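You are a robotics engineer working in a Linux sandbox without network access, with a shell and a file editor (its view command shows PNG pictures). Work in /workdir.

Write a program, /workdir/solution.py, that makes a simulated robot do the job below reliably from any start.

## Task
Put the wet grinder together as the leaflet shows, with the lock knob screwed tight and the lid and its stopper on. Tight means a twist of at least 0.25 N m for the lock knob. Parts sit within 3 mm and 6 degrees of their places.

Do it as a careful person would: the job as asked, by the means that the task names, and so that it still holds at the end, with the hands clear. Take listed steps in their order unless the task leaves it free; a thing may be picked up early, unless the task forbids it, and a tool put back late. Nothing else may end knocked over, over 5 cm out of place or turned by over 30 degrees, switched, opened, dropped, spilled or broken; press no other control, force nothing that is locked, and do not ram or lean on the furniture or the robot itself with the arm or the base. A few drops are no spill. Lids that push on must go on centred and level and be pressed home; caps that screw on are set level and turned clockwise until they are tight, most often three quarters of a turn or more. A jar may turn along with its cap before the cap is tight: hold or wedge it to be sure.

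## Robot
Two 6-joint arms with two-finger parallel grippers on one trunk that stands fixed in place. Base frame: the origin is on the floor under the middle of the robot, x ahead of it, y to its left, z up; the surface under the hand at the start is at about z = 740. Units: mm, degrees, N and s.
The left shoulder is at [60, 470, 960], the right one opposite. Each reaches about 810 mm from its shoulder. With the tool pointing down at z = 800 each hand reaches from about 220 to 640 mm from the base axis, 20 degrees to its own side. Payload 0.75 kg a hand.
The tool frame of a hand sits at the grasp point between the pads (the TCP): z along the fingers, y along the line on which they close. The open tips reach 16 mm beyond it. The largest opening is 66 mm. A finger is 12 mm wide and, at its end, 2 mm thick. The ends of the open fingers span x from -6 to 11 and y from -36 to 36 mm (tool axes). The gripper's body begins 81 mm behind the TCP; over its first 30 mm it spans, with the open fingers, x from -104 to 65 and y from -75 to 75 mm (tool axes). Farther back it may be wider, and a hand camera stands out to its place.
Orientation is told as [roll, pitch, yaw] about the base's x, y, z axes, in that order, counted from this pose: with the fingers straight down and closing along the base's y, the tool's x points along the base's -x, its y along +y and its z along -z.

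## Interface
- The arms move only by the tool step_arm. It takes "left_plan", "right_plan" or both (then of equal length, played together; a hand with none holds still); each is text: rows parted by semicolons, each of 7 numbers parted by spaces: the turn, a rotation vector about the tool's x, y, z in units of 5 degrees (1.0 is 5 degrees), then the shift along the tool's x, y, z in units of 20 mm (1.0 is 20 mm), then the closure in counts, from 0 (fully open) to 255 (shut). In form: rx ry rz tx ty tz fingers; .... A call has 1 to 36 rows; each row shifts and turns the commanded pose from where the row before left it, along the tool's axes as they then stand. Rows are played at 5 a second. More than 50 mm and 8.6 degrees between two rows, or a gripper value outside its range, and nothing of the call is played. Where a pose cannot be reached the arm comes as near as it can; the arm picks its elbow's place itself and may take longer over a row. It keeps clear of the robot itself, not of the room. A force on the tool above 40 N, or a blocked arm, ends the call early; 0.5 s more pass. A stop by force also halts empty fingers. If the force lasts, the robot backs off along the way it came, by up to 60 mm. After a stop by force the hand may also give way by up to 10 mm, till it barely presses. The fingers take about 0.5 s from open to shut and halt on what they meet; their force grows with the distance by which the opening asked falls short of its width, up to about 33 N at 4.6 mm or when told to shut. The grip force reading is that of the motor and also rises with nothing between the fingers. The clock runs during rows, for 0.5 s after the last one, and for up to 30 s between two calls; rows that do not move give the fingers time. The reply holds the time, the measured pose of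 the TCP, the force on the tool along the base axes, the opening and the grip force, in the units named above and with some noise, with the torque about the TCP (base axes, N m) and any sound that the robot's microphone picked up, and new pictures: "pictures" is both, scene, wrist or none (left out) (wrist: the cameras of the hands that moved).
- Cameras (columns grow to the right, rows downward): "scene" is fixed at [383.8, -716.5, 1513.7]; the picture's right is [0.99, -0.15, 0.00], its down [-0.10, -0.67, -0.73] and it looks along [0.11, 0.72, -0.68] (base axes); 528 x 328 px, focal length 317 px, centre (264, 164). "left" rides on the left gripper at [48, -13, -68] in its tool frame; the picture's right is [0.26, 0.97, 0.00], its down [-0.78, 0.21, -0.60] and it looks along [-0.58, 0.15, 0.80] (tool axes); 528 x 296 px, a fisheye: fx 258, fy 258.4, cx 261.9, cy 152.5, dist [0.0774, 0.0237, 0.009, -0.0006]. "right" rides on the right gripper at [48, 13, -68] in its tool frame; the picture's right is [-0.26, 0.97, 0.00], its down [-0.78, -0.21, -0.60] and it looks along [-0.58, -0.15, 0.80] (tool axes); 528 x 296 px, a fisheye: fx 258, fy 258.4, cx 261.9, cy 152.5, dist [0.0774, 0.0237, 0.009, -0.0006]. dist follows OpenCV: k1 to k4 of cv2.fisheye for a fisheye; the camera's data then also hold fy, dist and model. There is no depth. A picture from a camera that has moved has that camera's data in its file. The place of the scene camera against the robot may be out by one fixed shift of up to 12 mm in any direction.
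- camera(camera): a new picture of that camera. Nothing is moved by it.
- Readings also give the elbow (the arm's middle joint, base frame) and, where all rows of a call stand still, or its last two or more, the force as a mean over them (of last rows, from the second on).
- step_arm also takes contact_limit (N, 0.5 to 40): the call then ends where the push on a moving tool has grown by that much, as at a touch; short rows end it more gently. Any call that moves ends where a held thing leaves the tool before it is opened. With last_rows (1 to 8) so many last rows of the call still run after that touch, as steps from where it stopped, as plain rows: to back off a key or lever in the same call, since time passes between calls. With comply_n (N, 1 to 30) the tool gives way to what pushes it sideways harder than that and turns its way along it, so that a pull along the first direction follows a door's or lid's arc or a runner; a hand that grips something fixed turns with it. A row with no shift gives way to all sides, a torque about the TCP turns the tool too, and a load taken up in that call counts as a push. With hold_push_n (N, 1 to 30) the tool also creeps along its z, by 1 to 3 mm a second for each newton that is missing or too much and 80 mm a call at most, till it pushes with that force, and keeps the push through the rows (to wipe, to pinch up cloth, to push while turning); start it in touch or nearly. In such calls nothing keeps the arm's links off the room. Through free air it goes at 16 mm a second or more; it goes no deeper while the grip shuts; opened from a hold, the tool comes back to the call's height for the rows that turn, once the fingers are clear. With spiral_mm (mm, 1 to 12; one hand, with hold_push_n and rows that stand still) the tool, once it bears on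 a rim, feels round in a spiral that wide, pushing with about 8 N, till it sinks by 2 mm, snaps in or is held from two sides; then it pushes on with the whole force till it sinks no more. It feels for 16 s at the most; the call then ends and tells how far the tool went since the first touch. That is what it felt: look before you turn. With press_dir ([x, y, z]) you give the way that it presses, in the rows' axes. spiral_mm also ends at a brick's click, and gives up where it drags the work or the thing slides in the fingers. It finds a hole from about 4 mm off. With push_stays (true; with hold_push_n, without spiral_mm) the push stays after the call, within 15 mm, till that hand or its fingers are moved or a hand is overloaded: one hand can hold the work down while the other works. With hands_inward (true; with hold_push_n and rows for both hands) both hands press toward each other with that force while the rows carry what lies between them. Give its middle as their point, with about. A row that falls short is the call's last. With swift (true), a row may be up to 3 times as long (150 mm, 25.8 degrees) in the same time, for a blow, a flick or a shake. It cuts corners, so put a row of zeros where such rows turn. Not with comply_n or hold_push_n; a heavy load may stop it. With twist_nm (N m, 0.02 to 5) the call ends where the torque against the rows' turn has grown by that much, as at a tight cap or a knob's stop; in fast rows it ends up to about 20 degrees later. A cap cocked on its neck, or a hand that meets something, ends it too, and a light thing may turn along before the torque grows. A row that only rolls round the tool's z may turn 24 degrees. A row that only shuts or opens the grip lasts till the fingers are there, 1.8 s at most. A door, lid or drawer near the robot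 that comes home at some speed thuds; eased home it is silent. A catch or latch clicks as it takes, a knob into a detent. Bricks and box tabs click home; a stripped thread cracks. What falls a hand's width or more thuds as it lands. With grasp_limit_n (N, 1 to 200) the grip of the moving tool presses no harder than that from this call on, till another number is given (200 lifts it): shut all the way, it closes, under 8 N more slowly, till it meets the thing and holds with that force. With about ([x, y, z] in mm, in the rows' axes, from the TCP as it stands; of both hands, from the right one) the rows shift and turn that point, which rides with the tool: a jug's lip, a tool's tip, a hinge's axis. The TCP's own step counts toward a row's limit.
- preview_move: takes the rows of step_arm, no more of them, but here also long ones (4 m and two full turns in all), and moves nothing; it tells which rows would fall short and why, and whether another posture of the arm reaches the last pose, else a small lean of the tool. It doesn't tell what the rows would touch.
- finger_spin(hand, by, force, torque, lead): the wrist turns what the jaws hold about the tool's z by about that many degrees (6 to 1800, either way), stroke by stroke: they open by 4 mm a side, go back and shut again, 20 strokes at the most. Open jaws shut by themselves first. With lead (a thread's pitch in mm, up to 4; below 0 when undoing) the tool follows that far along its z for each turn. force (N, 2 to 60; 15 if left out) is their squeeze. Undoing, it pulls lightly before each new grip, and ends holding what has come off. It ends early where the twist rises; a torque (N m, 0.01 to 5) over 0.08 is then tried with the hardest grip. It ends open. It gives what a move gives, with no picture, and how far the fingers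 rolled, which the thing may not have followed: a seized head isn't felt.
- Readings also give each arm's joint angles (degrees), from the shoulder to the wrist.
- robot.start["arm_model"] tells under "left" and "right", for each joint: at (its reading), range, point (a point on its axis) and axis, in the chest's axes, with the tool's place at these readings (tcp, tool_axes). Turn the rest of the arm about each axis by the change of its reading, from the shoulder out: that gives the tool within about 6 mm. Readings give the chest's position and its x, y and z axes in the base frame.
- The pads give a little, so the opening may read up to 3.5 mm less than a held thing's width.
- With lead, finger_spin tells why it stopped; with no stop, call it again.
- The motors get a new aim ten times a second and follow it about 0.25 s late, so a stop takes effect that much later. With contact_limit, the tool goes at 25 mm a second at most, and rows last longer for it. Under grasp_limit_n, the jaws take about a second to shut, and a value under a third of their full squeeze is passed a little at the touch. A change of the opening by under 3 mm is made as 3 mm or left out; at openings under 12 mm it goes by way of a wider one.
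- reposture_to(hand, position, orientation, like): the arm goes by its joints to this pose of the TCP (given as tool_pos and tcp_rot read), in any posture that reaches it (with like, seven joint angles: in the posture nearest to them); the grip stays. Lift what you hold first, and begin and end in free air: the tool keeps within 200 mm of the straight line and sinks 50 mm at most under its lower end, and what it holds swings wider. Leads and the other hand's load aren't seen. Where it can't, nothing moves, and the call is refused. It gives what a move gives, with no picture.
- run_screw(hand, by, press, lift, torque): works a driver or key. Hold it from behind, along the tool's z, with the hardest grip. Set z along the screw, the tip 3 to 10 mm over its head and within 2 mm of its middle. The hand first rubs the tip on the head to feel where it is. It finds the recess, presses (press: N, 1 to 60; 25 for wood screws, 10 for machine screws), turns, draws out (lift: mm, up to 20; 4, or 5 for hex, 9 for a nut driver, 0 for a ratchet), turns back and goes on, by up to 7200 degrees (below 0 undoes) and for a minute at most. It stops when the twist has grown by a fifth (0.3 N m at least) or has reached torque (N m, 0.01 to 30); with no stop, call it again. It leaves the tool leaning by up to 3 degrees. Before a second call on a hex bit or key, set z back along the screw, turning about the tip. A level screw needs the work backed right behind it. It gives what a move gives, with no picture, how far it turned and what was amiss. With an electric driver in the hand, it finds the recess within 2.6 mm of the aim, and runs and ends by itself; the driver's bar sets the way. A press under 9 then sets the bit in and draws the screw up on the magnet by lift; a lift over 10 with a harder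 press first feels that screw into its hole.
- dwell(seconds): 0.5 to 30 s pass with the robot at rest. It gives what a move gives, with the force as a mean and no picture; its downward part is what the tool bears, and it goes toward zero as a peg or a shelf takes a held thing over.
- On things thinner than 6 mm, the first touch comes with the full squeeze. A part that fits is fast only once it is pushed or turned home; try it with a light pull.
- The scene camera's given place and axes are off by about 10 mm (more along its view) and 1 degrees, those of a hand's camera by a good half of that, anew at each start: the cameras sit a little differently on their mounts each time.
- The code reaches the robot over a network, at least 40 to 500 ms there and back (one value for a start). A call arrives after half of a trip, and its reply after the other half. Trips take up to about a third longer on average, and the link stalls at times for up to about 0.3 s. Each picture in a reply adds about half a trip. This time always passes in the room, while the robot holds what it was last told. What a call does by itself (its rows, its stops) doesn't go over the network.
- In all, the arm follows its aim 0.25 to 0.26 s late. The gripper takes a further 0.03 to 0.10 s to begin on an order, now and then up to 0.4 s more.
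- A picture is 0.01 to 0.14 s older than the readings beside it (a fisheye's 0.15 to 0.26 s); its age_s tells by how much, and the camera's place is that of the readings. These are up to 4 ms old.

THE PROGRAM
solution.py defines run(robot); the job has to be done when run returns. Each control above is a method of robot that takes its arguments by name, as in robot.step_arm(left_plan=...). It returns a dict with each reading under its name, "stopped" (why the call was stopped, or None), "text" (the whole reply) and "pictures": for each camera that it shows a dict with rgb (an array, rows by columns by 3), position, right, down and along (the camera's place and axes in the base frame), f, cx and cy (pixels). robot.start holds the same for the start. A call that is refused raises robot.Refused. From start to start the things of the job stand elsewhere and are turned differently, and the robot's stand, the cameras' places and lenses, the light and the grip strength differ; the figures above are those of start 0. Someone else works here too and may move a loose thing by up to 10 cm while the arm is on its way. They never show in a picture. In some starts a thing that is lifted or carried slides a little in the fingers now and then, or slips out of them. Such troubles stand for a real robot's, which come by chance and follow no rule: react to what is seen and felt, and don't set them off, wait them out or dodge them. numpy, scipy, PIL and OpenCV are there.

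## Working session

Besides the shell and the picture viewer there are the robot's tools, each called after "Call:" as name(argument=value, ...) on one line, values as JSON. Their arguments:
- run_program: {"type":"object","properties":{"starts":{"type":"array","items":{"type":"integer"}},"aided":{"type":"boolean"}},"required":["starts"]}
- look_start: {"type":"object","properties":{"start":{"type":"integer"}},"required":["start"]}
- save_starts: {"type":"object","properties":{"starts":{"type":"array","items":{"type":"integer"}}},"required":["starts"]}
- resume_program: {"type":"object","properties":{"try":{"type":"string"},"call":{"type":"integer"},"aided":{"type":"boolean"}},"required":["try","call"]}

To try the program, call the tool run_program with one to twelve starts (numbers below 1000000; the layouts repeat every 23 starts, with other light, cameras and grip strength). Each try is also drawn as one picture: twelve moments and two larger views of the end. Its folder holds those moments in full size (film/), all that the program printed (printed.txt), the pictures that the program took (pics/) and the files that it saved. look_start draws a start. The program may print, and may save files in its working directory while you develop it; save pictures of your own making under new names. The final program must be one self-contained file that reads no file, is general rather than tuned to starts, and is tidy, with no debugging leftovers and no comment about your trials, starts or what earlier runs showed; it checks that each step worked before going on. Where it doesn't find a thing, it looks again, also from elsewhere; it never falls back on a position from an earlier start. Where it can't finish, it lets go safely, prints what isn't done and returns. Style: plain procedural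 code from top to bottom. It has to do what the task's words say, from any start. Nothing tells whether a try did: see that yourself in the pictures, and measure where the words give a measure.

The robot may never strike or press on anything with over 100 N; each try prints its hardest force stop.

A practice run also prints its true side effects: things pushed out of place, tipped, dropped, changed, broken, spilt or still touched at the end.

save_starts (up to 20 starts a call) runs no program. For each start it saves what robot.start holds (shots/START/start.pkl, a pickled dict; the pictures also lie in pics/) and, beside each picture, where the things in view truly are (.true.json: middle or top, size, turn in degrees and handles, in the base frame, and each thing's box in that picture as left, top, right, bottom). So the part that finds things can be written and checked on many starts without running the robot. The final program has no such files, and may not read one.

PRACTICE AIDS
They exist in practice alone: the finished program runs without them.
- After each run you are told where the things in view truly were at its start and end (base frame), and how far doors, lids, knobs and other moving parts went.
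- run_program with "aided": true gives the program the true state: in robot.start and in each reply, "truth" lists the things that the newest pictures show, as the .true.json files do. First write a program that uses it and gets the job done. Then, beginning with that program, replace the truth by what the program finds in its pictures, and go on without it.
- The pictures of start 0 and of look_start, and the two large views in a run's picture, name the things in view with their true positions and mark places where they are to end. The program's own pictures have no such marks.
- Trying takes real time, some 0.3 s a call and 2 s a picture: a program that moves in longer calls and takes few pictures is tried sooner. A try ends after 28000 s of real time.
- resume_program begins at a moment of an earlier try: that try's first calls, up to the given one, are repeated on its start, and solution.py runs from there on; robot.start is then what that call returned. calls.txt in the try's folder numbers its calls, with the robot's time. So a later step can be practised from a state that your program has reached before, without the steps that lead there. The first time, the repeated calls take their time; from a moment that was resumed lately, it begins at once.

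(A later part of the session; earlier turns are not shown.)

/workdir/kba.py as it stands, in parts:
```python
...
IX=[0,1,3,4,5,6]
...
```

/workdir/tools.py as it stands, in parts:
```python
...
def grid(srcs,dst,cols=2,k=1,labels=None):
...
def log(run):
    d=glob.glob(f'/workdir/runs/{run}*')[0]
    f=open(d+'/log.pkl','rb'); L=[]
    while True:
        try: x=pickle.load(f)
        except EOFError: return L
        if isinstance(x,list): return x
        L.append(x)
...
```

```bash
cd /workdir; mkdir -p src; python3 -c "
import pickle
for s in (0,5):
  d=pickle.load(open(f'shots/{s}/start.pkl','rb'))
  p=d['pictures']['left']; print({k:v for k,v in p.items() if k!='rgb'}); print(d['chest position'],d['chest axes'])
print(d['arm_model']['left']); print(d['text'])
"; cat runs/007_start0/solution.py | sed -n '/^def run/,$p'
```

```text
{'position': array([ 253.6,  175.2, 1177.6]), 'right': array([-0.2564,  0.9664,  0.0188]), 'down': array([0.7835, 0.1964, 0.5895]), 'along': array([ 0.566 ,  0.1659, -0.8076]), 'f': 258.0, 'cx': 261.9, 'cy': 152.5, 'fy': 258.4, 'dist': array([ 0.0774,  0.0237,  0.009 , -0.0006]), 'model': 'fisheye', 'age_s': 0.199}
[0.1, 0.1, 960.0] [[1.0, 0.0, 0.0], [0.0, 1.0, 0.0], [0.0, 0.0, 1.0]]
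{'position': array([ 291.9,  234. , 1122.3]), 'right': array([-0.254 ,  0.9671,  0.016 ]), 'down': array([0.7852, 0.1966, 0.5873]), 'along': array([ 0.5648,  0.1617, -0.8092]), 'f': 258.0, 'cx': 261.9, 'cy': 152.5, 'fy': 258.4, 'dist': array([ 0.0774,  0.0237,  0.009 , -0.0006]), 'model': 'fisheye', 'age_s': 0.208}
[0.1, 0.3, 959.9] [[1.0, 0.0, 0.0], [0.0, 1.0, 0.0], [0.0, 0.0, 1.0]]
{'at': [38.76, 0.18, 0.0, 91.05, 0.03, 89.98, 38.57], 'range': [[-175.0, 175.0], [-104.0, 70.0], [0.0, 0.0], [2.0, 178.0], [-175.0, 175.0], [-105.0, 126.0], [-175.0, 175.0]], 'point': [[60.0, 470.0, -48.0], [60.0, 470.0, 0.0], [60.0, 470.0, 0.0], [107.2, 432.1, 299.8], [263.1, 306.9, 295.5], [341.1, 244.4, 293.4], [339.3, 245.7, 188.6]], 'axis': [[0.0, 0.0, -1.0], [0.626, 0.7798, 0.0], [0.0, 0.0, 0.0], [0.626, 0.7798, 0.0], [-0.7796, 0.6259, 0.0215], [0.626, 0.7798, -0.0005], [0.0168, -0.0128, 0.9998]], 'slides': [False, False, False, False, False, False, False], 'tcp': [337.8, 246.9, 93.7], 'tool_axes': [[-0.9999, 0.0023, 0.016], [0.0025, 0.9999, 0.0128], [-0.016, 0.0128, -0.9998]]}
t: 0.0
left_tool_pos: [337.7, 247.0, 1053.8]
left_tcp_rot: [0.7, 0.9, -0.1]
left_ft_force: [-0.7, 0.7, 0.6]
left_wrist_torque: [0.0, -0.05, 0.02]
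left_opening: 65.9
left_grip_force: 0.0
left_joint angles: [38.8, 0.2, 0.0, 91.0, 0.0, 90.0, 38.6]
left_elbow: [107.2, 431.8, 1260.0]
right_tool_pos: [337.7, -101.1, 1011.0]
right_tcp_rot: [-1.0, 0.8, 0.3]
right_ft_force: [-0.5, 0.0, 0.0]
right_wrist_torque: [-0.01, 0.01, 0.0]
right_opening: 65.9
right_grip_force: 0.0
right_joint angles: [53.0, 21.8, 0.0, 69.3, 0.1, 90.3, 52.7]
right_elbow: [160.0, -337.0, 1217.0]
chest position: [0.1, 0.3, 959.9]
chest axes: [[1.0, 0.0, 0.0], [0.0, 1.0, 0.0], [0.0, 0.0, 1.0]]
def run(robot):
    init(robot)
    rng=np.random.default_rng(1)
    goto('left',[300,550,1050],tool(20,0))
    for h,lo,hi,tg in (('right',[250,-500,900],[700,-20,1120],[[420,-200,770],[600,-200,750],[850,-50,850]]),('left',[250,30,920],[700,550,1120],[[390,420,770],[450,-150,750],[850,-20,850]])):
        n=0
        while n<36:
            p=rng.uniform(lo,hi); R=tool(azim(h,p)+rng.uniform(-60,60),rng.uniform(0,75),rng.uniform(-175,175))
            q=ik(h,p,R)
            if not ok(q,8) or q[3]<25 or q[5]<15: continue
            c=p+R@CAMP[h]; a=R@np.array([-.3,0,.95])
            if max(a@(np.array(t)-c)/np.linalg.norm(np.array(t)-c) for t in tg)<0.96: continue
            q0=joints(h)
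            if np.abs(q-q0).max()>130 or not all(clear(h,q0+(q-q0)*s) for s in np.linspace(0.05,1,15)): continue
            jmove(h,q,show=False)
            save('cal',step(h,[[0]*7],pictures='wrist')); n+=1
            if n%6==0:
                for sg in (1,-1):
                    d=sg*np.array([2,-2,0,-2,4,4,4])
                    jmove(h,q+d,show=False); jmove(h,q,show=False)
                    save('rep',step(h,[[0]*7],pictures='wrist'))
        if h=='right':
            jmove(h,np.r_[joints(h)[0],0,0,70,joints(h)[4:]])
            goto('right',[300,-550,1050],tool(-20,0))
```

```bash
cd /workdir; python3 -c "
from kba import *
np.set_printoptions(precision=2)
L=log('009_start1'); prev=None
for n,r in L:
    if n in('r','r2','r3','r4'): print(n,'move',(r['q']-prev)[IX].round(0),'lag',(r['q']-r['m'])[IX],'dt %.1f'%(r['t']-t))
    prev=r['q'];t=r['t']
" | head -60; cat runs/009_start0/printed.txt | tail -3; python3 -c "
from kba import *
np.set_printoptions(precision=2)
L=log('009_start0'); prev=None
for n,r in L:
    if n in('r','r2','r3','r4'): print(n,'move',(r['q']-prev)[IX].round(0),'lag',(r['q']-r['m'])[IX],'dt %.1f'%(r['t']-t))
    prev=r['q'];t=r['t']
" | head -60
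```

```text
r move [-23.   0.  12.  46. -16. -73.] lag [-0.08  0.04  0.05 -0.2  -0.5  -0.1 ] dt 3.4
r2 move [0. 0. 0. 0. 0. 0.] lag [ 0.02  0.04 -0.05 -0.3  -0.5   0.  ] dt 0.9
r3 move [ 0.  1.  1. -1.  1.  2.] lag [ 0.43  0.18  0.01 -0.93 -0.2   0.91] dt 0.8
r4 move [0. 0. 0. 0. 0. 0.] lag [ 0.23  0.18 -0.39 -0.73  0.    0.81] dt 1.0
r move [-23.   0.  12.  46. -16. -73.] lag [-0.08  0.04  0.55  0.   -0.7  -0.2 ] dt 3.4
r2 move [0. 0. 0. 0. 0. 0.] lag [-0.08 -0.06  0.35 -0.3  -0.5   0.  ] dt 0.8
r3 move [ 0.  1.  1. -1.  1.  2.] lag [ 0.33  0.38  0.01 -0.53  0.2   0.51] dt 0.8
r4 move [0. 0. 0. 0. 0. 0.] lag [ 0.33  0.28 -0.09 -0.53  0.1   0.51] dt 0.8
```

Call:
run_program(starts=[0,1,2,3,4,5,6,8,14,15,21,23])

```text
start 0: the program ran to its end; ended at 48 s after 24 calls; force stops 0; side effects: none; picture: runs/010_start0/film.png
truly, at the start (base frame, mm): grinder base middle [500.0, 86.0, 875.0], turned -76.0 degrees; grinder drum middle [390.0, 421.0, 795.0], turned 86.0 degrees; roller holder middle [680.0, -166.0, 771.0], turned 92.0 degrees; stone roller middle [419.0, -137.0, 782.0], turned -90.0 degrees; batter wiper middle [390.0, -368.0, 785.0], turned -90.0 degrees; stone roller middle [419.0, -242.0, 782.0], turned -90.0 degrees; batter wiper middle [450.0, -368.0, 785.0], turned -90.0 degrees; pressure plate middle [576.0, -198.0, 756.0], turned 180.0 degrees; buffer ring middle [736.0, -302.0, 746.0], turned -155.0 degrees; grinder lid middle [645.0, 496.0, 792.0], turned 73.0 degrees; lid stopper middle [508.0, -305.0, 763.0], turned 90.0 degrees; lock knob middle [643.0, -360.0, 752.0], turned 77.0 degrees; draining board middle [490.0, -260.0, 751.0], turned -90.0 degrees
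truly, at the end (base frame, mm): grinder base middle [500.0, 86.0, 875.0], turned -76.0 degrees; grinder drum middle [390.0, 421.0, 795.0], turned 86.0 degrees; roller holder middle [680.0, -166.0, 771.0], turned 92.0 degrees; stone roller middle [419.0, -137.0, 782.0], turned -90.0 degrees; batter wiper middle [390.0, -368.0, 785.0], turned -90.0 degrees; stone roller middle [419.0, -242.0, 782.0], turned -90.0 degrees; batter wiper middle [450.0, -368.0, 785.0], turned -90.0 degrees; pressure plate middle [576.0, -198.0, 756.0], turned 180.0 degrees; buffer ring middle [736.0, -302.0, 746.0], turned -155.0 degrees; grinder lid middle [645.0, 496.0, 792.0], turned 73.0 degrees; lid stopper middle [508.0, -305.0, 763.0], turned 90.0 degrees; lock knob middle [643.0, -360.0, 752.0], turned 77.0 degrees; draining board middle [490.0, -260.0, 751.0], turned -90.0 degrees
MemAvailable:    3467412 kB
1
106
sh: line 1: hostname: command not found
time 91.13707828521729 0.55512853 48.0

start 1: the program ran to its end; ended at 51 s after 24 calls; force stops 0; side effects: none; picture: runs/010_start1/film.png
truly, at the start (base frame, mm): grinder base middle [518.0, 92.0, 875.0], turned 93.0 degrees; grinder drum middle [392.0, 411.0, 795.0], turned 83.0 degrees; roller holder middle [648.0, -122.0, 776.0], turned 15.0 degrees; stone roller middle [419.0, -137.0, 782.0], turned -90.0 degrees; batter wiper middle [390.0, -368.0, 785.0], turned -90.0 degrees; stone roller middle [419.0, -242.0, 782.0], turned -90.0 degrees; batter wiper middle [450.0, -368.0, 785.0], turned -90.0 degrees; pressure plate middle [650.0, -247.0, 752.0], turned -51.0 degrees; buffer ring middle [753.0, -295.0, 746.0], turned 17.0 degrees; grinder lid middle [632.0, 380.0, 792.0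], turned 83.0 degrees; lid stopper middle [529.0, -329.0, 763.0], turned -163.0 degrees; lock knob middle [574.0, -400.0, 760.0], turned 34.0 degrees; draining board middle [490.0, -260.0, 751.0], turned -90.0 degrees
truly, at the end (base frame, mm): grinder base middle [518.0, 92.0, 875.0], turned 93.0 degrees; grinder drum middle [392.0, 411.0, 795.0], turned 83.0 degrees; roller holder middle [648.0, -122.0, 776.0], turned 15.0 degrees; stone roller middle [419.0, -137.0, 782.0], turned -90.0 degrees; batter wiper middle [390.0, -368.0, 785.0], turned -90.0 degrees; stone roller middle [419.0, -242.0, 782.0], turned -90.0 degrees; batter wiper middle [450.0, -368.0, 785.0], turned -90.0 degrees; pressure plate middle [650.0, -247.0, 752.0], turned -51.0 degrees; buffer ring middle [753.0, -295.0, 746.0], turned 17.0 degrees; grinder lid middle [632.0, 380.0, 792.0], turned 83.0 degrees; lid stopper middle [529.0, -329.0, 763.0], turned -163.0 degrees; lock knob middle [574.0, -400.0, 760.0], turned 34.0 degrees; draining board middle [490.0, -260.0, 751.0], turned -90.0 degrees; draining board middle [511.0, 396.0, 744.0], turned -97.0 degrees
MemAvailable:    3370900 kB
1
114
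sh: line 1: hostname: command not found
time 93.14135694503784 0.54082282 50.5

start 2: the program ran to its end; ended at 59 s after 24 calls; force stops 0; side effects: none; picture: runs/010_start2/film.png
truly, at the start (base frame, mm): grinder base middle [457.0, 79.0, 875.0], turned 80.0 degrees; grinder drum middle [318.0, 416.0, 795.0], turned 73.0 degrees; roller holder middle [596.0, -125.0, 776.0], turned -3.0 degrees; stone roller middle [369.0, -137.0, 782.0], turned -90.0 degrees; batter wiper middle [340.0, -368.0, 785.0], turned -90.0 degrees; stone roller middle [369.0, -242.0, 782.0], turned -90.0 degrees; batter wiper middle [400.0, -368.0, 785.0], turned -90.0 degrees; pressure plate middle [659.0, -227.0, 748.0], turned -122.0 degrees; buffer ring middle [525.0, -119.0, 754.0], turned -97.0 degrees; grinder lid middle [597.0, 383.0, 792.0], turned 91.0 degrees; lid stopper middle [470.0, -260.0, 763.0], turned 11.0 degrees; lock knob middle [632.0, -352.0, 752.0], turned 16.0 degrees; draining board middle [475.0, 380.0, 744.0], turned -89.0 degrees; draining board middle [440.0, -260.0, 751.0], turned -90.0 degrees
truly, at the end (base frame, mm): grinder base middle [457.0, 79.0, 875.0], turned 80.0 degrees; grinder drum middle [318.0, 416.0, 795.0], turned 73.0 degrees; roller holder middle [596.0, -125.0, 776.0], turned -3.0 degrees; stone roller middle [369.0, -137.0, 782.0], turned -90.0 degrees; batter wiper middle [340.0, -368.0, 785.0], turned -90.0 degrees; stone roller middle [369.0, -242.0, 782.0], turned -90.0 degrees; batter wiper middle [400.0, -368.0, 785.0], turned -90.0 degrees; pressure plate middle [659.0, -227.0, 748.0], turned -122.0 degrees; buffer ring middle [525.0, -119.0, 754.0], turned -97.0 degrees; grinder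 lid middle [597.0, 383.0, 792.0], turned 91.0 degrees; lid stopper middle [470.0, -260.0, 763.0], turned 11.0 degrees; lock knob middle [632.0, -352.0, 752.0], turned 16.0 degrees; draining board middle [440.0, -260.0, 751.0], turned -90.0 degrees; draining board middle [475.0, 380.0, 744.0], turned -89.0 degrees
MemAvailable:    3156912 kB
1
130
sh: line 1: hostname: command not found
time 94.85303354263306 0.54976025 58.9

start 3: the program ran to its end; ended at 53 s after 24 calls; force stops 0; side effects: none; picture: runs/010_start3/film.png
truly, at the start (base frame, mm): grinder base middle [503.0, 125.0, 875.0], turned -90.0 degrees; grinder drum middle [383.0, 507.0, 795.0], turned 9.0 degrees; roller holder middle [690.0, -132.0, 771.0], turned -97.0 degrees; stone roller middle [419.0, -137.0, 782.0], turned -90.0 degrees; batter wiper middle [390.0, -368.0, 785.0], turned -90.0 degrees; stone roller middle [419.0, -242.0, 782.0], turned -90.0 degrees; batter wiper middle [450.0, -368.0, 785.0], turned -90.0 degrees; pressure plate middle [682.0, -236.0, 748.0], turned -90.0 degrees; buffer ring middle [544.0, -117.0, 754.0], turned -95.0 degrees; grinder lid middle [644.0, 400.0, 792.0], turned 85.0 degrees; lid stopper middle [506.0, -242.0, 763.0], turned 42.0 degrees; lock knob middle [528.0, -404.0, 760.0], turned 87.0 degrees; draining board middle [490.0, -260.0, 751.0], turned -90.0 degrees; draining board middle [523.0, 411.0, 744.0], turned -95.0 degrees
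truly, at the end (base frame, mm): grinder base middle [503.0, 125.0, 875.0], turned -90.0 degrees; grinder drum middle [383.0, 507.0, 795.0], turned 9.0 degrees; roller holder middle [690.0, -132.0, 771.0], turned -97.0 degrees; stone roller middle [419.0, -137.0, 782.0], turned -90.0 degrees; batter wiper middle [390.0, -368.0, 785.0], turned -90.0 degrees; stone roller middle [419.0, -242.0, 782.0], turned -90.0 degrees; batter wiper middle [450.0, -368.0, 785.0], turned -90.0 degrees; pressure plate middle [682.0, -236.0, 748.0], turned -90.0 degrees; buffer ring middle [544.0, -117.0, 754.0], turned -95.0 degrees; grinder lid middle [644.0, 400.0, 792.0], turned 85.0 degrees; lid stopper middle [506.0, -242.0, 763.0], turned 42.0 degrees; lock knob middle [528.0, -404.0, 760.0], turned 87.0 degrees; draining board middle [490.0, -260.0, 751.0], turned -90.0 degrees
MemAvailable:    3573116 kB
1
98
sh: line 1: hostname: command not found
time 92.94444561004639 0.57192312 52.8

start 4: the program ran to its end; ended at 48 s after 24 calls; force stops 0; side effects: none; picture: runs/010_start4/film.png
truly, at the start (base frame, mm): grinder base middle [532.0, 123.0, 875.0], turned -87.0 degrees; grinder drum middle [366.0, 504.0, 795.0], turned -35.0 degrees; roller holder middle [703.0, -151.0, 771.0], turned -119.0 degrees; stone roller middle [419.0, -137.0, 782.0], turned -90.0 degrees; batter wiper middle [390.0, -368.0, 785.0], turned -90.0 degrees; stone roller middle [419.0, -242.0, 782.0], turned -90.0 degrees; batter wiper middle [450.0, -368.0, 785.0], turned -90.0 degrees; pressure plate middle [613.0, -254.0, 756.0], turned 23.0 degrees; buffer ring middle [578.0, -89.0, 751.0], turned 1.0 degrees; grinder lid middle [646.0, 487.0, 792.0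], turned -87.0 degrees; lid stopper middle [508.0, -305.0, 763.0], turned 90.0 degrees; lock knob middle [665.0, -402.0, 752.0], turned 58.0 degrees; draining board middle [512.0, 408.0, 744.0], turned -90.0 degrees; draining board middle [490.0, -260.0, 751.0], turned -90.0 degrees
truly, at the end (base frame, mm): grinder base middle [532.0, 123.0, 875.0], turned -87.0 degrees; grinder drum middle [366.0, 504.0, 795.0], turned -35.0 degrees; roller holder middle [703.0, -151.0, 771.0], turned -119.0 degrees; stone roller middle [419.0, -137.0, 782.0], turned -90.0 degrees; batter wiper middle [390.0, -368.0, 785.0], turned -90.0 degrees; stone roller middle [419.0, -242.0, 782.0], turned -90.0 degrees; batter wiper middle [450.0, -368.0, 785.0], turned -90.0 degrees; pressure plate middle [613.0, -254.0, 756.0], turned 23.0 degrees; buffer ring middle [578.0, -89.0, 751.0], turned 1.0 degrees; grinder lid middle [646.0, 487.0, 792.0], turned -87.0 degrees; lid stopper middle [508.0, -305.0, 763.0], turned 90.0 degrees; lock knob middle [665.0, -402.0, 752.0], turned 58.0 degrees; draining board middle [490.0, -260.0, 751.0], turned -90.0 degrees
MemAvailable:    3419700 kB
1
110
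sh: line 1: hostname: command not found
time 92.29257464408875 0.56317501 47.9

start 5: the program ran to its end; ended at 49 s after 24 calls; force stops 0; side effects: none; picture: runs/010_start5/film.png
truly, at the start (base frame, mm): grinder base middle [526.0, 119.0, 875.0], turned -83.0 degrees; grinder drum middle [387.0, 413.0, 795.0], turned 5.0 degrees; roller holder middle [667.0, -171.0, 771.0], turned -39.0 degrees; stone roller middle [419.0, -87.0, 782.0], turned -90.0 degrees; batter wiper middle [390.0, -318.0, 785.0], turned -90.0 degrees; stone roller middle [419.0, -192.0, 782.0], turned -90.0 degrees; batter wiper middle [450.0, -318.0, 785.0], turned -90.0 degrees; pressure plate middle [570.0, -138.0, 756.0], turned 179.0 degrees; buffer ring middle [663.0, -260.0, 746.0], turned -104.0 degrees; grinder lid middle [681.0, 541.0, 790.0], turned -138.0 degrees; lid stopper middle [509.0, -268.0, 763.0], turned -18.0 degrees; lock knob middle [515.0, -351.0, 760.0], turned 125.0 degrees; draining board middle [490.0, -210.0, 751.0], turned -90.0 degrees; draining board middle [508.0, 446.0, 744.0], turned -87.0 degrees
truly, at the end (base frame, mm): grinder base middle [526.0, 119.0, 875.0], turned -83.0 degrees; grinder drum middle [387.0, 413.0, 795.0], turned 5.0 degrees; roller holder middle [667.0, -171.0, 771.0], turned -39.0 degrees; stone roller middle [419.0, -87.0, 782.0], turned -90.0 degrees; batter wiper middle [390.0, -318.0, 785.0], turned -90.0 degrees; stone roller middle [419.0, -192.0, 782.0], turned -90.0 degrees; batter wiper middle [450.0, -318.0, 785.0], turned -90.0 degrees; pressure plate middle [570.0, -138.0, 756.0], turned 179.0 degrees; buffer ring middle [663.0, -260.0, 746.0], turned -104.0 degrees;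 grinder lid middle [681.0, 541.0, 790.0], turned -138.0 degrees; lid stopper middle [509.0, -268.0, 763.0], turned -18.0 degrees; lock knob middle [515.0, -351.0, 760.0], turned 125.0 degrees; draining board middle [490.0, -210.0, 751.0], turned -90.0 degrees
MemAvailable:    3323744 kB
1
118
sh: line 1: hostname: command not found
time 84.1533453464508 0.5317538 48.5

start 6: the program ran to its end; ended at 57 s after 24 calls; force stops 0; side effects: none; picture: runs/010_start6/film.png
truly, at the start (base frame, mm): grinder base middle [475.0, 92.0, 875.0], turned -89.0 degrees; grinder drum middle [325.0, 378.0, 795.0], turned 76.0 degrees; roller holder middle [657.0, -142.0, 771.0], turned -111.0 degrees; stone roller middle [301.0, -102.0, 774.0], turned 103.0 degrees; batter wiper middle [364.0, -386.0, 785.0], turned -78.0 degrees; stone roller middle [366.0, -257.0, 782.0], turned -78.0 degrees; batter wiper middle [423.0, -374.0, 785.0], turned -78.0 degrees; pressure plate middle [519.0, -223.0, 756.0], turned 102.0 degrees; buffer ring middle [490.0, -92.0, 754.0], turned 35.0 degrees; grinder lid middle [635.0, 464.0, 791.0], turned 117.0 degrees; lid stopper middle [467.0, -300.0, 763.0], turned 102.0 degrees; lock knob middle [560.0, -341.0, 760.0], turned 173.0 degrees; draining board middle [440.0, -260.0, 751.0], turned -78.0 degrees; draining board middle [460.0, 393.0, 744.0], turned -90.0 degrees
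truly, at the end (base frame, mm): grinder base middle [475.0, 92.0, 875.0], turned -89.0 degrees; grinder drum middle [325.0, 378.0, 795.0], turned 76.0 degrees; roller holder middle [657.0, -142.0, 771.0], turned -111.0 degrees; stone roller middle [301.0, -102.0, 774.0], turned 103.0 degrees; batter wiper middle [364.0, -386.0, 785.0], turned -78.0 degrees; stone roller middle [366.0, -257.0, 782.0], turned -78.0 degrees; batter wiper middle [423.0, -374.0, 785.0], turned -78.0 degrees; pressure plate middle [519.0, -223.0, 756.0], turned 102.0 degrees; buffer ring middle [490.0, -92.0, 754.0], turned 35.0 degrees; grinder lid middle [635.0, 464.0, 791.0], turned 117.0 degrees; lid stopper middle [467.0, -300.0, 763.0], turned 102.0 degrees; lock knob middle [560.0, -341.0, 760.0], turned 173.0 degrees; draining board middle [440.0, -260.0, 751.0], turned -78.0 degrees; draining board middle [460.0, 393.0, 744.0], turned -90.0 degrees
MemAvailable:    3212292 kB
1
126
sh: line 1: hostname: command not found
time 93.06710386276245 0.54738754 56.8

start 8: the program ran to its end; ended at 57 s after 24 calls; force stops 0; side effects: none; picture: runs/010_start8/film.png
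truly, at the start (base frame, mm): grinder base middle [531.0, 126.0, 875.0], turned 177.0 degrees; grinder drum middle [380.0, 515.0, 795.0], turned -16.0 degrees; roller holder middle [721.0, -148.0, 771.0], turned -106.0 degrees; stone roller middle [419.0, -137.0, 782.0], turned -90.0 degrees; batter wiper middle [390.0, -368.0, 785.0], turned -90.0 degrees; stone roller middle [419.0, -242.0, 782.0], turned -90.0 degrees; batter wiper middle [450.0, -368.0, 785.0], turned -90.0 degrees; pressure plate middle [600.0, -218.0, 756.0], turned -148.0 degrees; buffer ring middle [623.0, -299.0, 754.0], turned -9.0 degrees; grinder lid middle [644.0, 428.0, 792.0], turned 89.0 degrees; lid stopper middle [508.0, -212.0, 763.0], turned -102.0 degrees; lock knob middle [752.0, -406.0, 752.0], turned -53.0 degrees; draining board middle [490.0, -260.0, 751.0], turned -90.0 degrees; draining board middle [522.0, 430.0, 744.0], turned -91.0 degrees
truly, at the end (base frame, mm): grinder base middle [531.0, 126.0, 875.0], turned 177.0 degrees; grinder drum middle [380.0, 515.0, 795.0], turned -16.0 degrees; roller holder middle [721.0, -148.0, 771.0], turned -106.0 degrees; stone roller middle [419.0, -137.0, 782.0], turned -90.0 degrees; batter wiper middle [390.0, -368.0, 785.0], turned -90.0 degrees; stone roller middle [419.0, -242.0, 782.0], turned -90.0 degrees; batter wiper middle [450.0, -368.0, 785.0], turned -90.0 degrees; pressure plate middle [600.0, -218.0, 756.0], turned -148.0 degrees; buffer ring middle [623.0, -299.0, 754.0], turned -9.0 degrees; grinder lid middle [644.0, 428.0, 792.0], turned 89.0 degrees; lid stopper middle [508.0, -212.0, 763.0], turned -102.0 degrees; lock knob middle [752.0, -406.0, 752.0], turned -53.0 degrees; draining board middle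 [490.0, -260.0, 751.0], turned -90.0 degrees
MemAvailable:    3264412 kB
1
122
sh: line 1: hostname: command not found
time 91.8102958202362 0.55616678 56.5

start 14: the program ran to its end; ended at 54 s after 24 calls; force stops 0; side effects: none; picture: runs/010_start14/film.png
truly, at the start (base frame, mm): grinder base middle [480.0, 130.0, 875.0], turned -2.0 degrees; grinder drum middle [385.0, 459.0, 795.0], turned -2.0 degrees; roller holder middle [572.0, -167.0, 779.0], turned -96.0 degrees; stone roller middle [417.0, -146.0, 782.0], turned -96.0 degrees; batter wiper middle [363.0, -373.0, 785.0], turned -96.0 degrees; stone roller middle [405.0, -251.0, 782.0], turned -96.0 degrees; batter wiper middle [422.0, -379.0, 785.0], turned -96.0 degrees; pressure plate middle [631.0, -246.0, 753.0], turned -117.0 degrees; buffer ring middle [755.0, -336.0, 746.0], turned -51.0 degrees; grinder lid middle [631.0, 497.0, 792.0], turned 83.0 degrees; lid stopper middle [506.0, -306.0, 763.0], turned -64.0 degrees; lock knob middle [713.0, -393.0, 752.0], turned -172.0 degrees; draining board middle [474.0, -277.0, 751.0], turned -96.0 degrees
truly, at the end (base frame, mm): grinder base middle [480.0, 130.0, 875.0], turned -2.0 degrees; grinder drum middle [385.0, 459.0, 795.0], turned -2.0 degrees; roller holder middle [572.0, -167.0, 779.0], turned -96.0 degrees; stone roller middle [417.0, -146.0, 782.0], turned -96.0 degrees; batter wiper middle [363.0, -373.0, 785.0], turned -96.0 degrees; stone roller middle [405.0, -251.0, 782.0], turned -96.0 degrees; batter wiper middle [422.0, -379.0, 785.0], turned -96.0 degrees; pressure plate middle [631.0, -246.0, 753.0], turned -117.0 degrees; buffer ring middle [755.0, -336.0, 746.0], turned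 -51.0 degrees; grinder lid middle [631.0, 497.0, 792.0], turned 83.0 degrees; lid stopper middle [506.0, -306.0, 763.0], turned -64.0 degrees; lock knob middle [713.0, -393.0, 752.0], turned -172.0 degrees; draining board middle [474.0, -277.0, 751.0], turned -96.0 degrees
MemAvailable:    3731168 kB
1
86
sh: line 1: hostname: command not found
time 88.3444197177887 0.51470144 53.6

start 15: the program ran to its end; ended at 57 s after 24 calls; force stops 0; side effects: none; picture: runs/010_start15/film.png
truly, at the start (base frame, mm): grinder base middle [514.0, 138.0, 875.0], turned -70.0 degrees; grinder drum middle [368.0, 517.0, 795.0], turned -84.0 degrees; roller holder middle [598.0, -107.0, 779.0], turned 19.0 degrees; stone roller middle [419.0, -87.0, 782.0], turned -90.0 degrees; batter wiper middle [390.0, -318.0, 785.0], turned -90.0 degrees; stone roller middle [419.0, -192.0, 782.0], turned -90.0 degrees; batter wiper middle [450.0, -318.0, 785.0], turned -90.0 degrees; pressure plate middle [704.0, -139.0, 748.0], turned -87.0 degrees; buffer ring middle [722.0, -242.0, 746.0], turned 80.0 degrees; grinder lid middle [646.0, 468.0, 792.0], turned 91.0 degrees; lid stopper middle [502.0, -219.0, 763.0], turned -85.0 degrees; lock knob middle [641.0, -303.0, 755.0], turned -20.0 degrees; draining board middle [524.0, 465.0, 744.0], turned -89.0 degrees
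truly, at the end (base frame, mm): grinder base middle [514.0, 138.0, 875.0], turned -70.0 degrees; grinder drum middle [368.0, 517.0, 795.0], turned -84.0 degrees; roller holder middle [598.0, -107.0, 779.0], turned 19.0 degrees; stone roller middle [419.0, -87.0, 782.0], turned -90.0 degrees; batter wiper middle [390.0, -318.0, 785.0], turned -90.0 degrees; stone roller middle [419.0, -192.0, 782.0], turned -90.0 degrees; batter wiper middle [450.0, -318.0, 785.0], turned -90.0 degrees; pressure plate middle [704.0, -139.0, 748.0], turned -87.0 degrees; buffer ring middle [722.0, -242.0, 746.0], turned 80.0 degrees; grinder lid middle [646.0, 468.0, 792.0], turned 91.0 degrees; lid stopper middle [502.0, -219.0, 763.0], turned -85.0 degrees; lock knob middle [641.0, -303.0, 755.0], turned -20.0 degrees; draining board middle [490.0, -210.0, 751.0], turned -90.0 degrees
MemAvailable:    3574684 kB
1
98
sh: line 1: hostname: command not found
time 97.66939520835876 0.56841875 56.9

start 21: the program ran to its end; ended at 52 s after 24 calls; force stops 0; side effects: none; picture: runs/010_start21/film.png
truly, at the start (base frame, mm): grinder base middle [407.0, 53.0, 875.0], turned -91.0 degrees; grinder drum middle [365.0, 372.0, 795.0], turned -86.0 degrees; roller holder middle [600.0, -156.0, 771.0], turned -143.0 degrees; stone roller middle [319.0, -137.0, 782.0], turned -90.0 degrees; batter wiper middle [290.0, -368.0, 785.0], turned -90.0 degrees; stone roller middle [319.0, -242.0, 782.0], turned -90.0 degrees; batter wiper middle [350.0, -368.0, 785.0], turned -90.0 degrees; pressure plate middle [475.0, -190.0, 756.0], turned 180.0 degrees; buffer ring middle [569.0, -330.0, 746.0], turned -102.0 degrees; grinder lid middle [599.0, 352.0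, 792.0], turned 3.0 degrees; lid stopper middle [405.0, -287.0, 763.0], turned 159.0 degrees; lock knob middle [433.0, -402.0, 760.0], turned 158.0 degrees; draining board middle [390.0, -260.0, 751.0], turned -90.0 degrees; draining board middle [430.0, 334.0, 744.0], turned -88.0 degrees
truly, at the end (base frame, mm): grinder base middle [407.0, 53.0, 875.0], turned -91.0 degrees; grinder drum middle [365.0, 372.0, 795.0], turned -86.0 degrees; roller holder middle [600.0, -156.0, 771.0], turned -143.0 degrees; stone roller middle [319.0, -137.0, 782.0], turned -90.0 degrees; batter wiper middle [290.0, -368.0, 785.0], turned -90.0 degrees; stone roller middle [319.0, -242.0, 782.0], turned -90.0 degrees; batter wiper middle [350.0, -368.0, 785.0], turned -90.0 degrees; pressure plate middle [475.0, -190.0, 756.0], turned 180.0 degrees; buffer ring middle [569.0, -330.0, 746.0], turned -102.0 degrees; grinder lid middle [599.0, 352.0, 792.0], turned 3.0 degrees; lid stopper middle [405.0, -287.0, 763.0], turned 159.0 degrees; lock knob middle [433.0, -402.0, 760.0], turned 158.0 degrees; draining board middle [390.0, -260.0, 751.0], turned -90.0 degrees; draining board middle [430.0, 334.0, 744.0], turned -88.0 degrees
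MemAvailable:    3523824 kB
1
102
sh: line 1: hostname: command not found
time 97.2993733882904 0.539899649 51.4

start 23: the program ran to its end; ended at 50 s after 24 calls; force stops 0; side effects: none; picture: runs/010_start23/film.png
truly, at the start (base frame, mm): grinder base middle [500.0, 86.0, 875.0], turned -76.0 degrees; grinder drum middle [390.0, 421.0, 795.0], turned 86.0 degrees; roller holder middle [680.0, -166.0, 771.0], turned 92.0 degrees; stone roller middle [419.0, -137.0, 782.0], turned -90.0 degrees; batter wiper middle [390.0, -368.0, 785.0], turned -90.0 degrees; stone roller middle [419.0, -242.0, 782.0], turned -90.0 degrees; batter wiper middle [450.0, -368.0, 785.0], turned -90.0 degrees; pressure plate middle [576.0, -198.0, 756.0], turned 180.0 degrees; buffer ring middle [736.0, -302.0, 746.0], turned -155.0 degrees; grinder lid middle [645.0, 496.0, 792.0], turned 73.0 degrees; lid stopper middle [508.0, -305.0, 763.0], turned 90.0 degrees; lock knob middle [643.0, -360.0, 752.0], turned 77.0 degrees; draining board middle [490.0, -260.0, 751.0], turned -90.0 degrees; draining board middle [510.0, 414.0, 744.0], turned -94.0 degrees
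truly, at the end (base frame, mm): grinder base middle [500.0, 86.0, 875.0], turned -76.0 degrees; grinder drum middle [390.0, 421.0, 795.0], turned 86.0 degrees; roller holder middle [680.0, -166.0, 771.0], turned 92.0 degrees; stone roller middle [419.0, -137.0, 782.0], turned -90.0 degrees; batter wiper middle [390.0, -368.0, 785.0], turned -90.0 degrees; stone roller middle [419.0, -242.0, 782.0], turned -90.0 degrees; batter wiper middle [450.0, -368.0, 785.0], turned -90.0 degrees; pressure plate middle [576.0, -198.0, 756.0], turned 180.0 degrees; buffer ring middle [736.0, -302.0, 746.0], turned -155.0 degrees; grinder lid middle [645.0, 496.0, 792.0], turned 73.0 degrees; lid stopper middle [508.0, -305.0, 763.0], turned 90.0 degrees; lock knob middle [643.0, -360.0, 752.0], turned 77.0 degrees; draining board middle [490.0, -260.0, 751.0], turned -90.0 degrees
MemAvailable:    3574380 kB
1
98
sh: line 1: hostname: command not found
time 84.62065052986145 0.57492305 49.8
```

```bash
cd /workdir; cat /tmp/mon.txt | awk 'NR%4==1'; cat > dv.py <<'E'
"offline helpers: replay logs with the source modules"
import glob, pickle, sys, time, os
_src=''.join(open(f).read() for f in sorted(glob.glob('/workdir/src/[0-9]*.py')))
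open('/workdir/tmp/_all.py','w').write(_src)
exec(compile(_src,'/workdir/tmp/_all.py','exec'))
from tools import grid
np.set_printoptions(precision=2, suppress=True, linewidth=200)
def load(run):
    d=glob.glob(f'/workdir/runs/{run}') or glob.glob(f'/workdir/runs/{run}*'); f=open(d[0]+'/log.pkl','rb'); L=[]
    while True:
        try: L.append(pickle.load(f))
        except Exception: return L
def restart(L):
    begin(SimpleNamespace(start=L[0][1]['reply']))
def bgr(rgb): return np.ascontiguousarray(rgb[:,:,::-1])
E
python3 -c "
from dv import *
ims=[]
for r in sorted(glob.glob('runs/010_*')):
    L=load(r[5:]); P=[k['reply']['pictures'] for n,k in L[1:] if k['reply'].get('pictures')]
    ims.append(bgr(P[3]['right']['rgb']))
grid(ims,'tmp/a.png',3,labels=[r[9:] for r in sorted(glob.glob('runs/010_*'))])
L=load('010_start4'); P=[k['reply']['pictures'] for n,k in L[1:] if k['reply'].get('pictures')]
grid([bgr(p[h]['rgb']) for h in HANDS for p in P],'tmp/b.png',4,k=.75)
"
```

```text
11:29:22 2 MemAvailable: 3773668 kB
11:30:02 18 MemAvailable: 3570884 kB
11:30:42 34 MemAvailable: 3366116 kB
11:31:22 50 MemAvailable: 3140684 kB
11:32:02 20 MemAvailable: 3511820 kB
11:32:42 2 MemAvailable: 3726016 kB
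11:33:22 2 MemAvailable: 3723076 kB
11:34:03 2 MemAvailable: 3723436 kB
11:34:43 2 MemAvailable: 3723096 kB
11:35:23 2 MemAvailable: 3755564 kB
```

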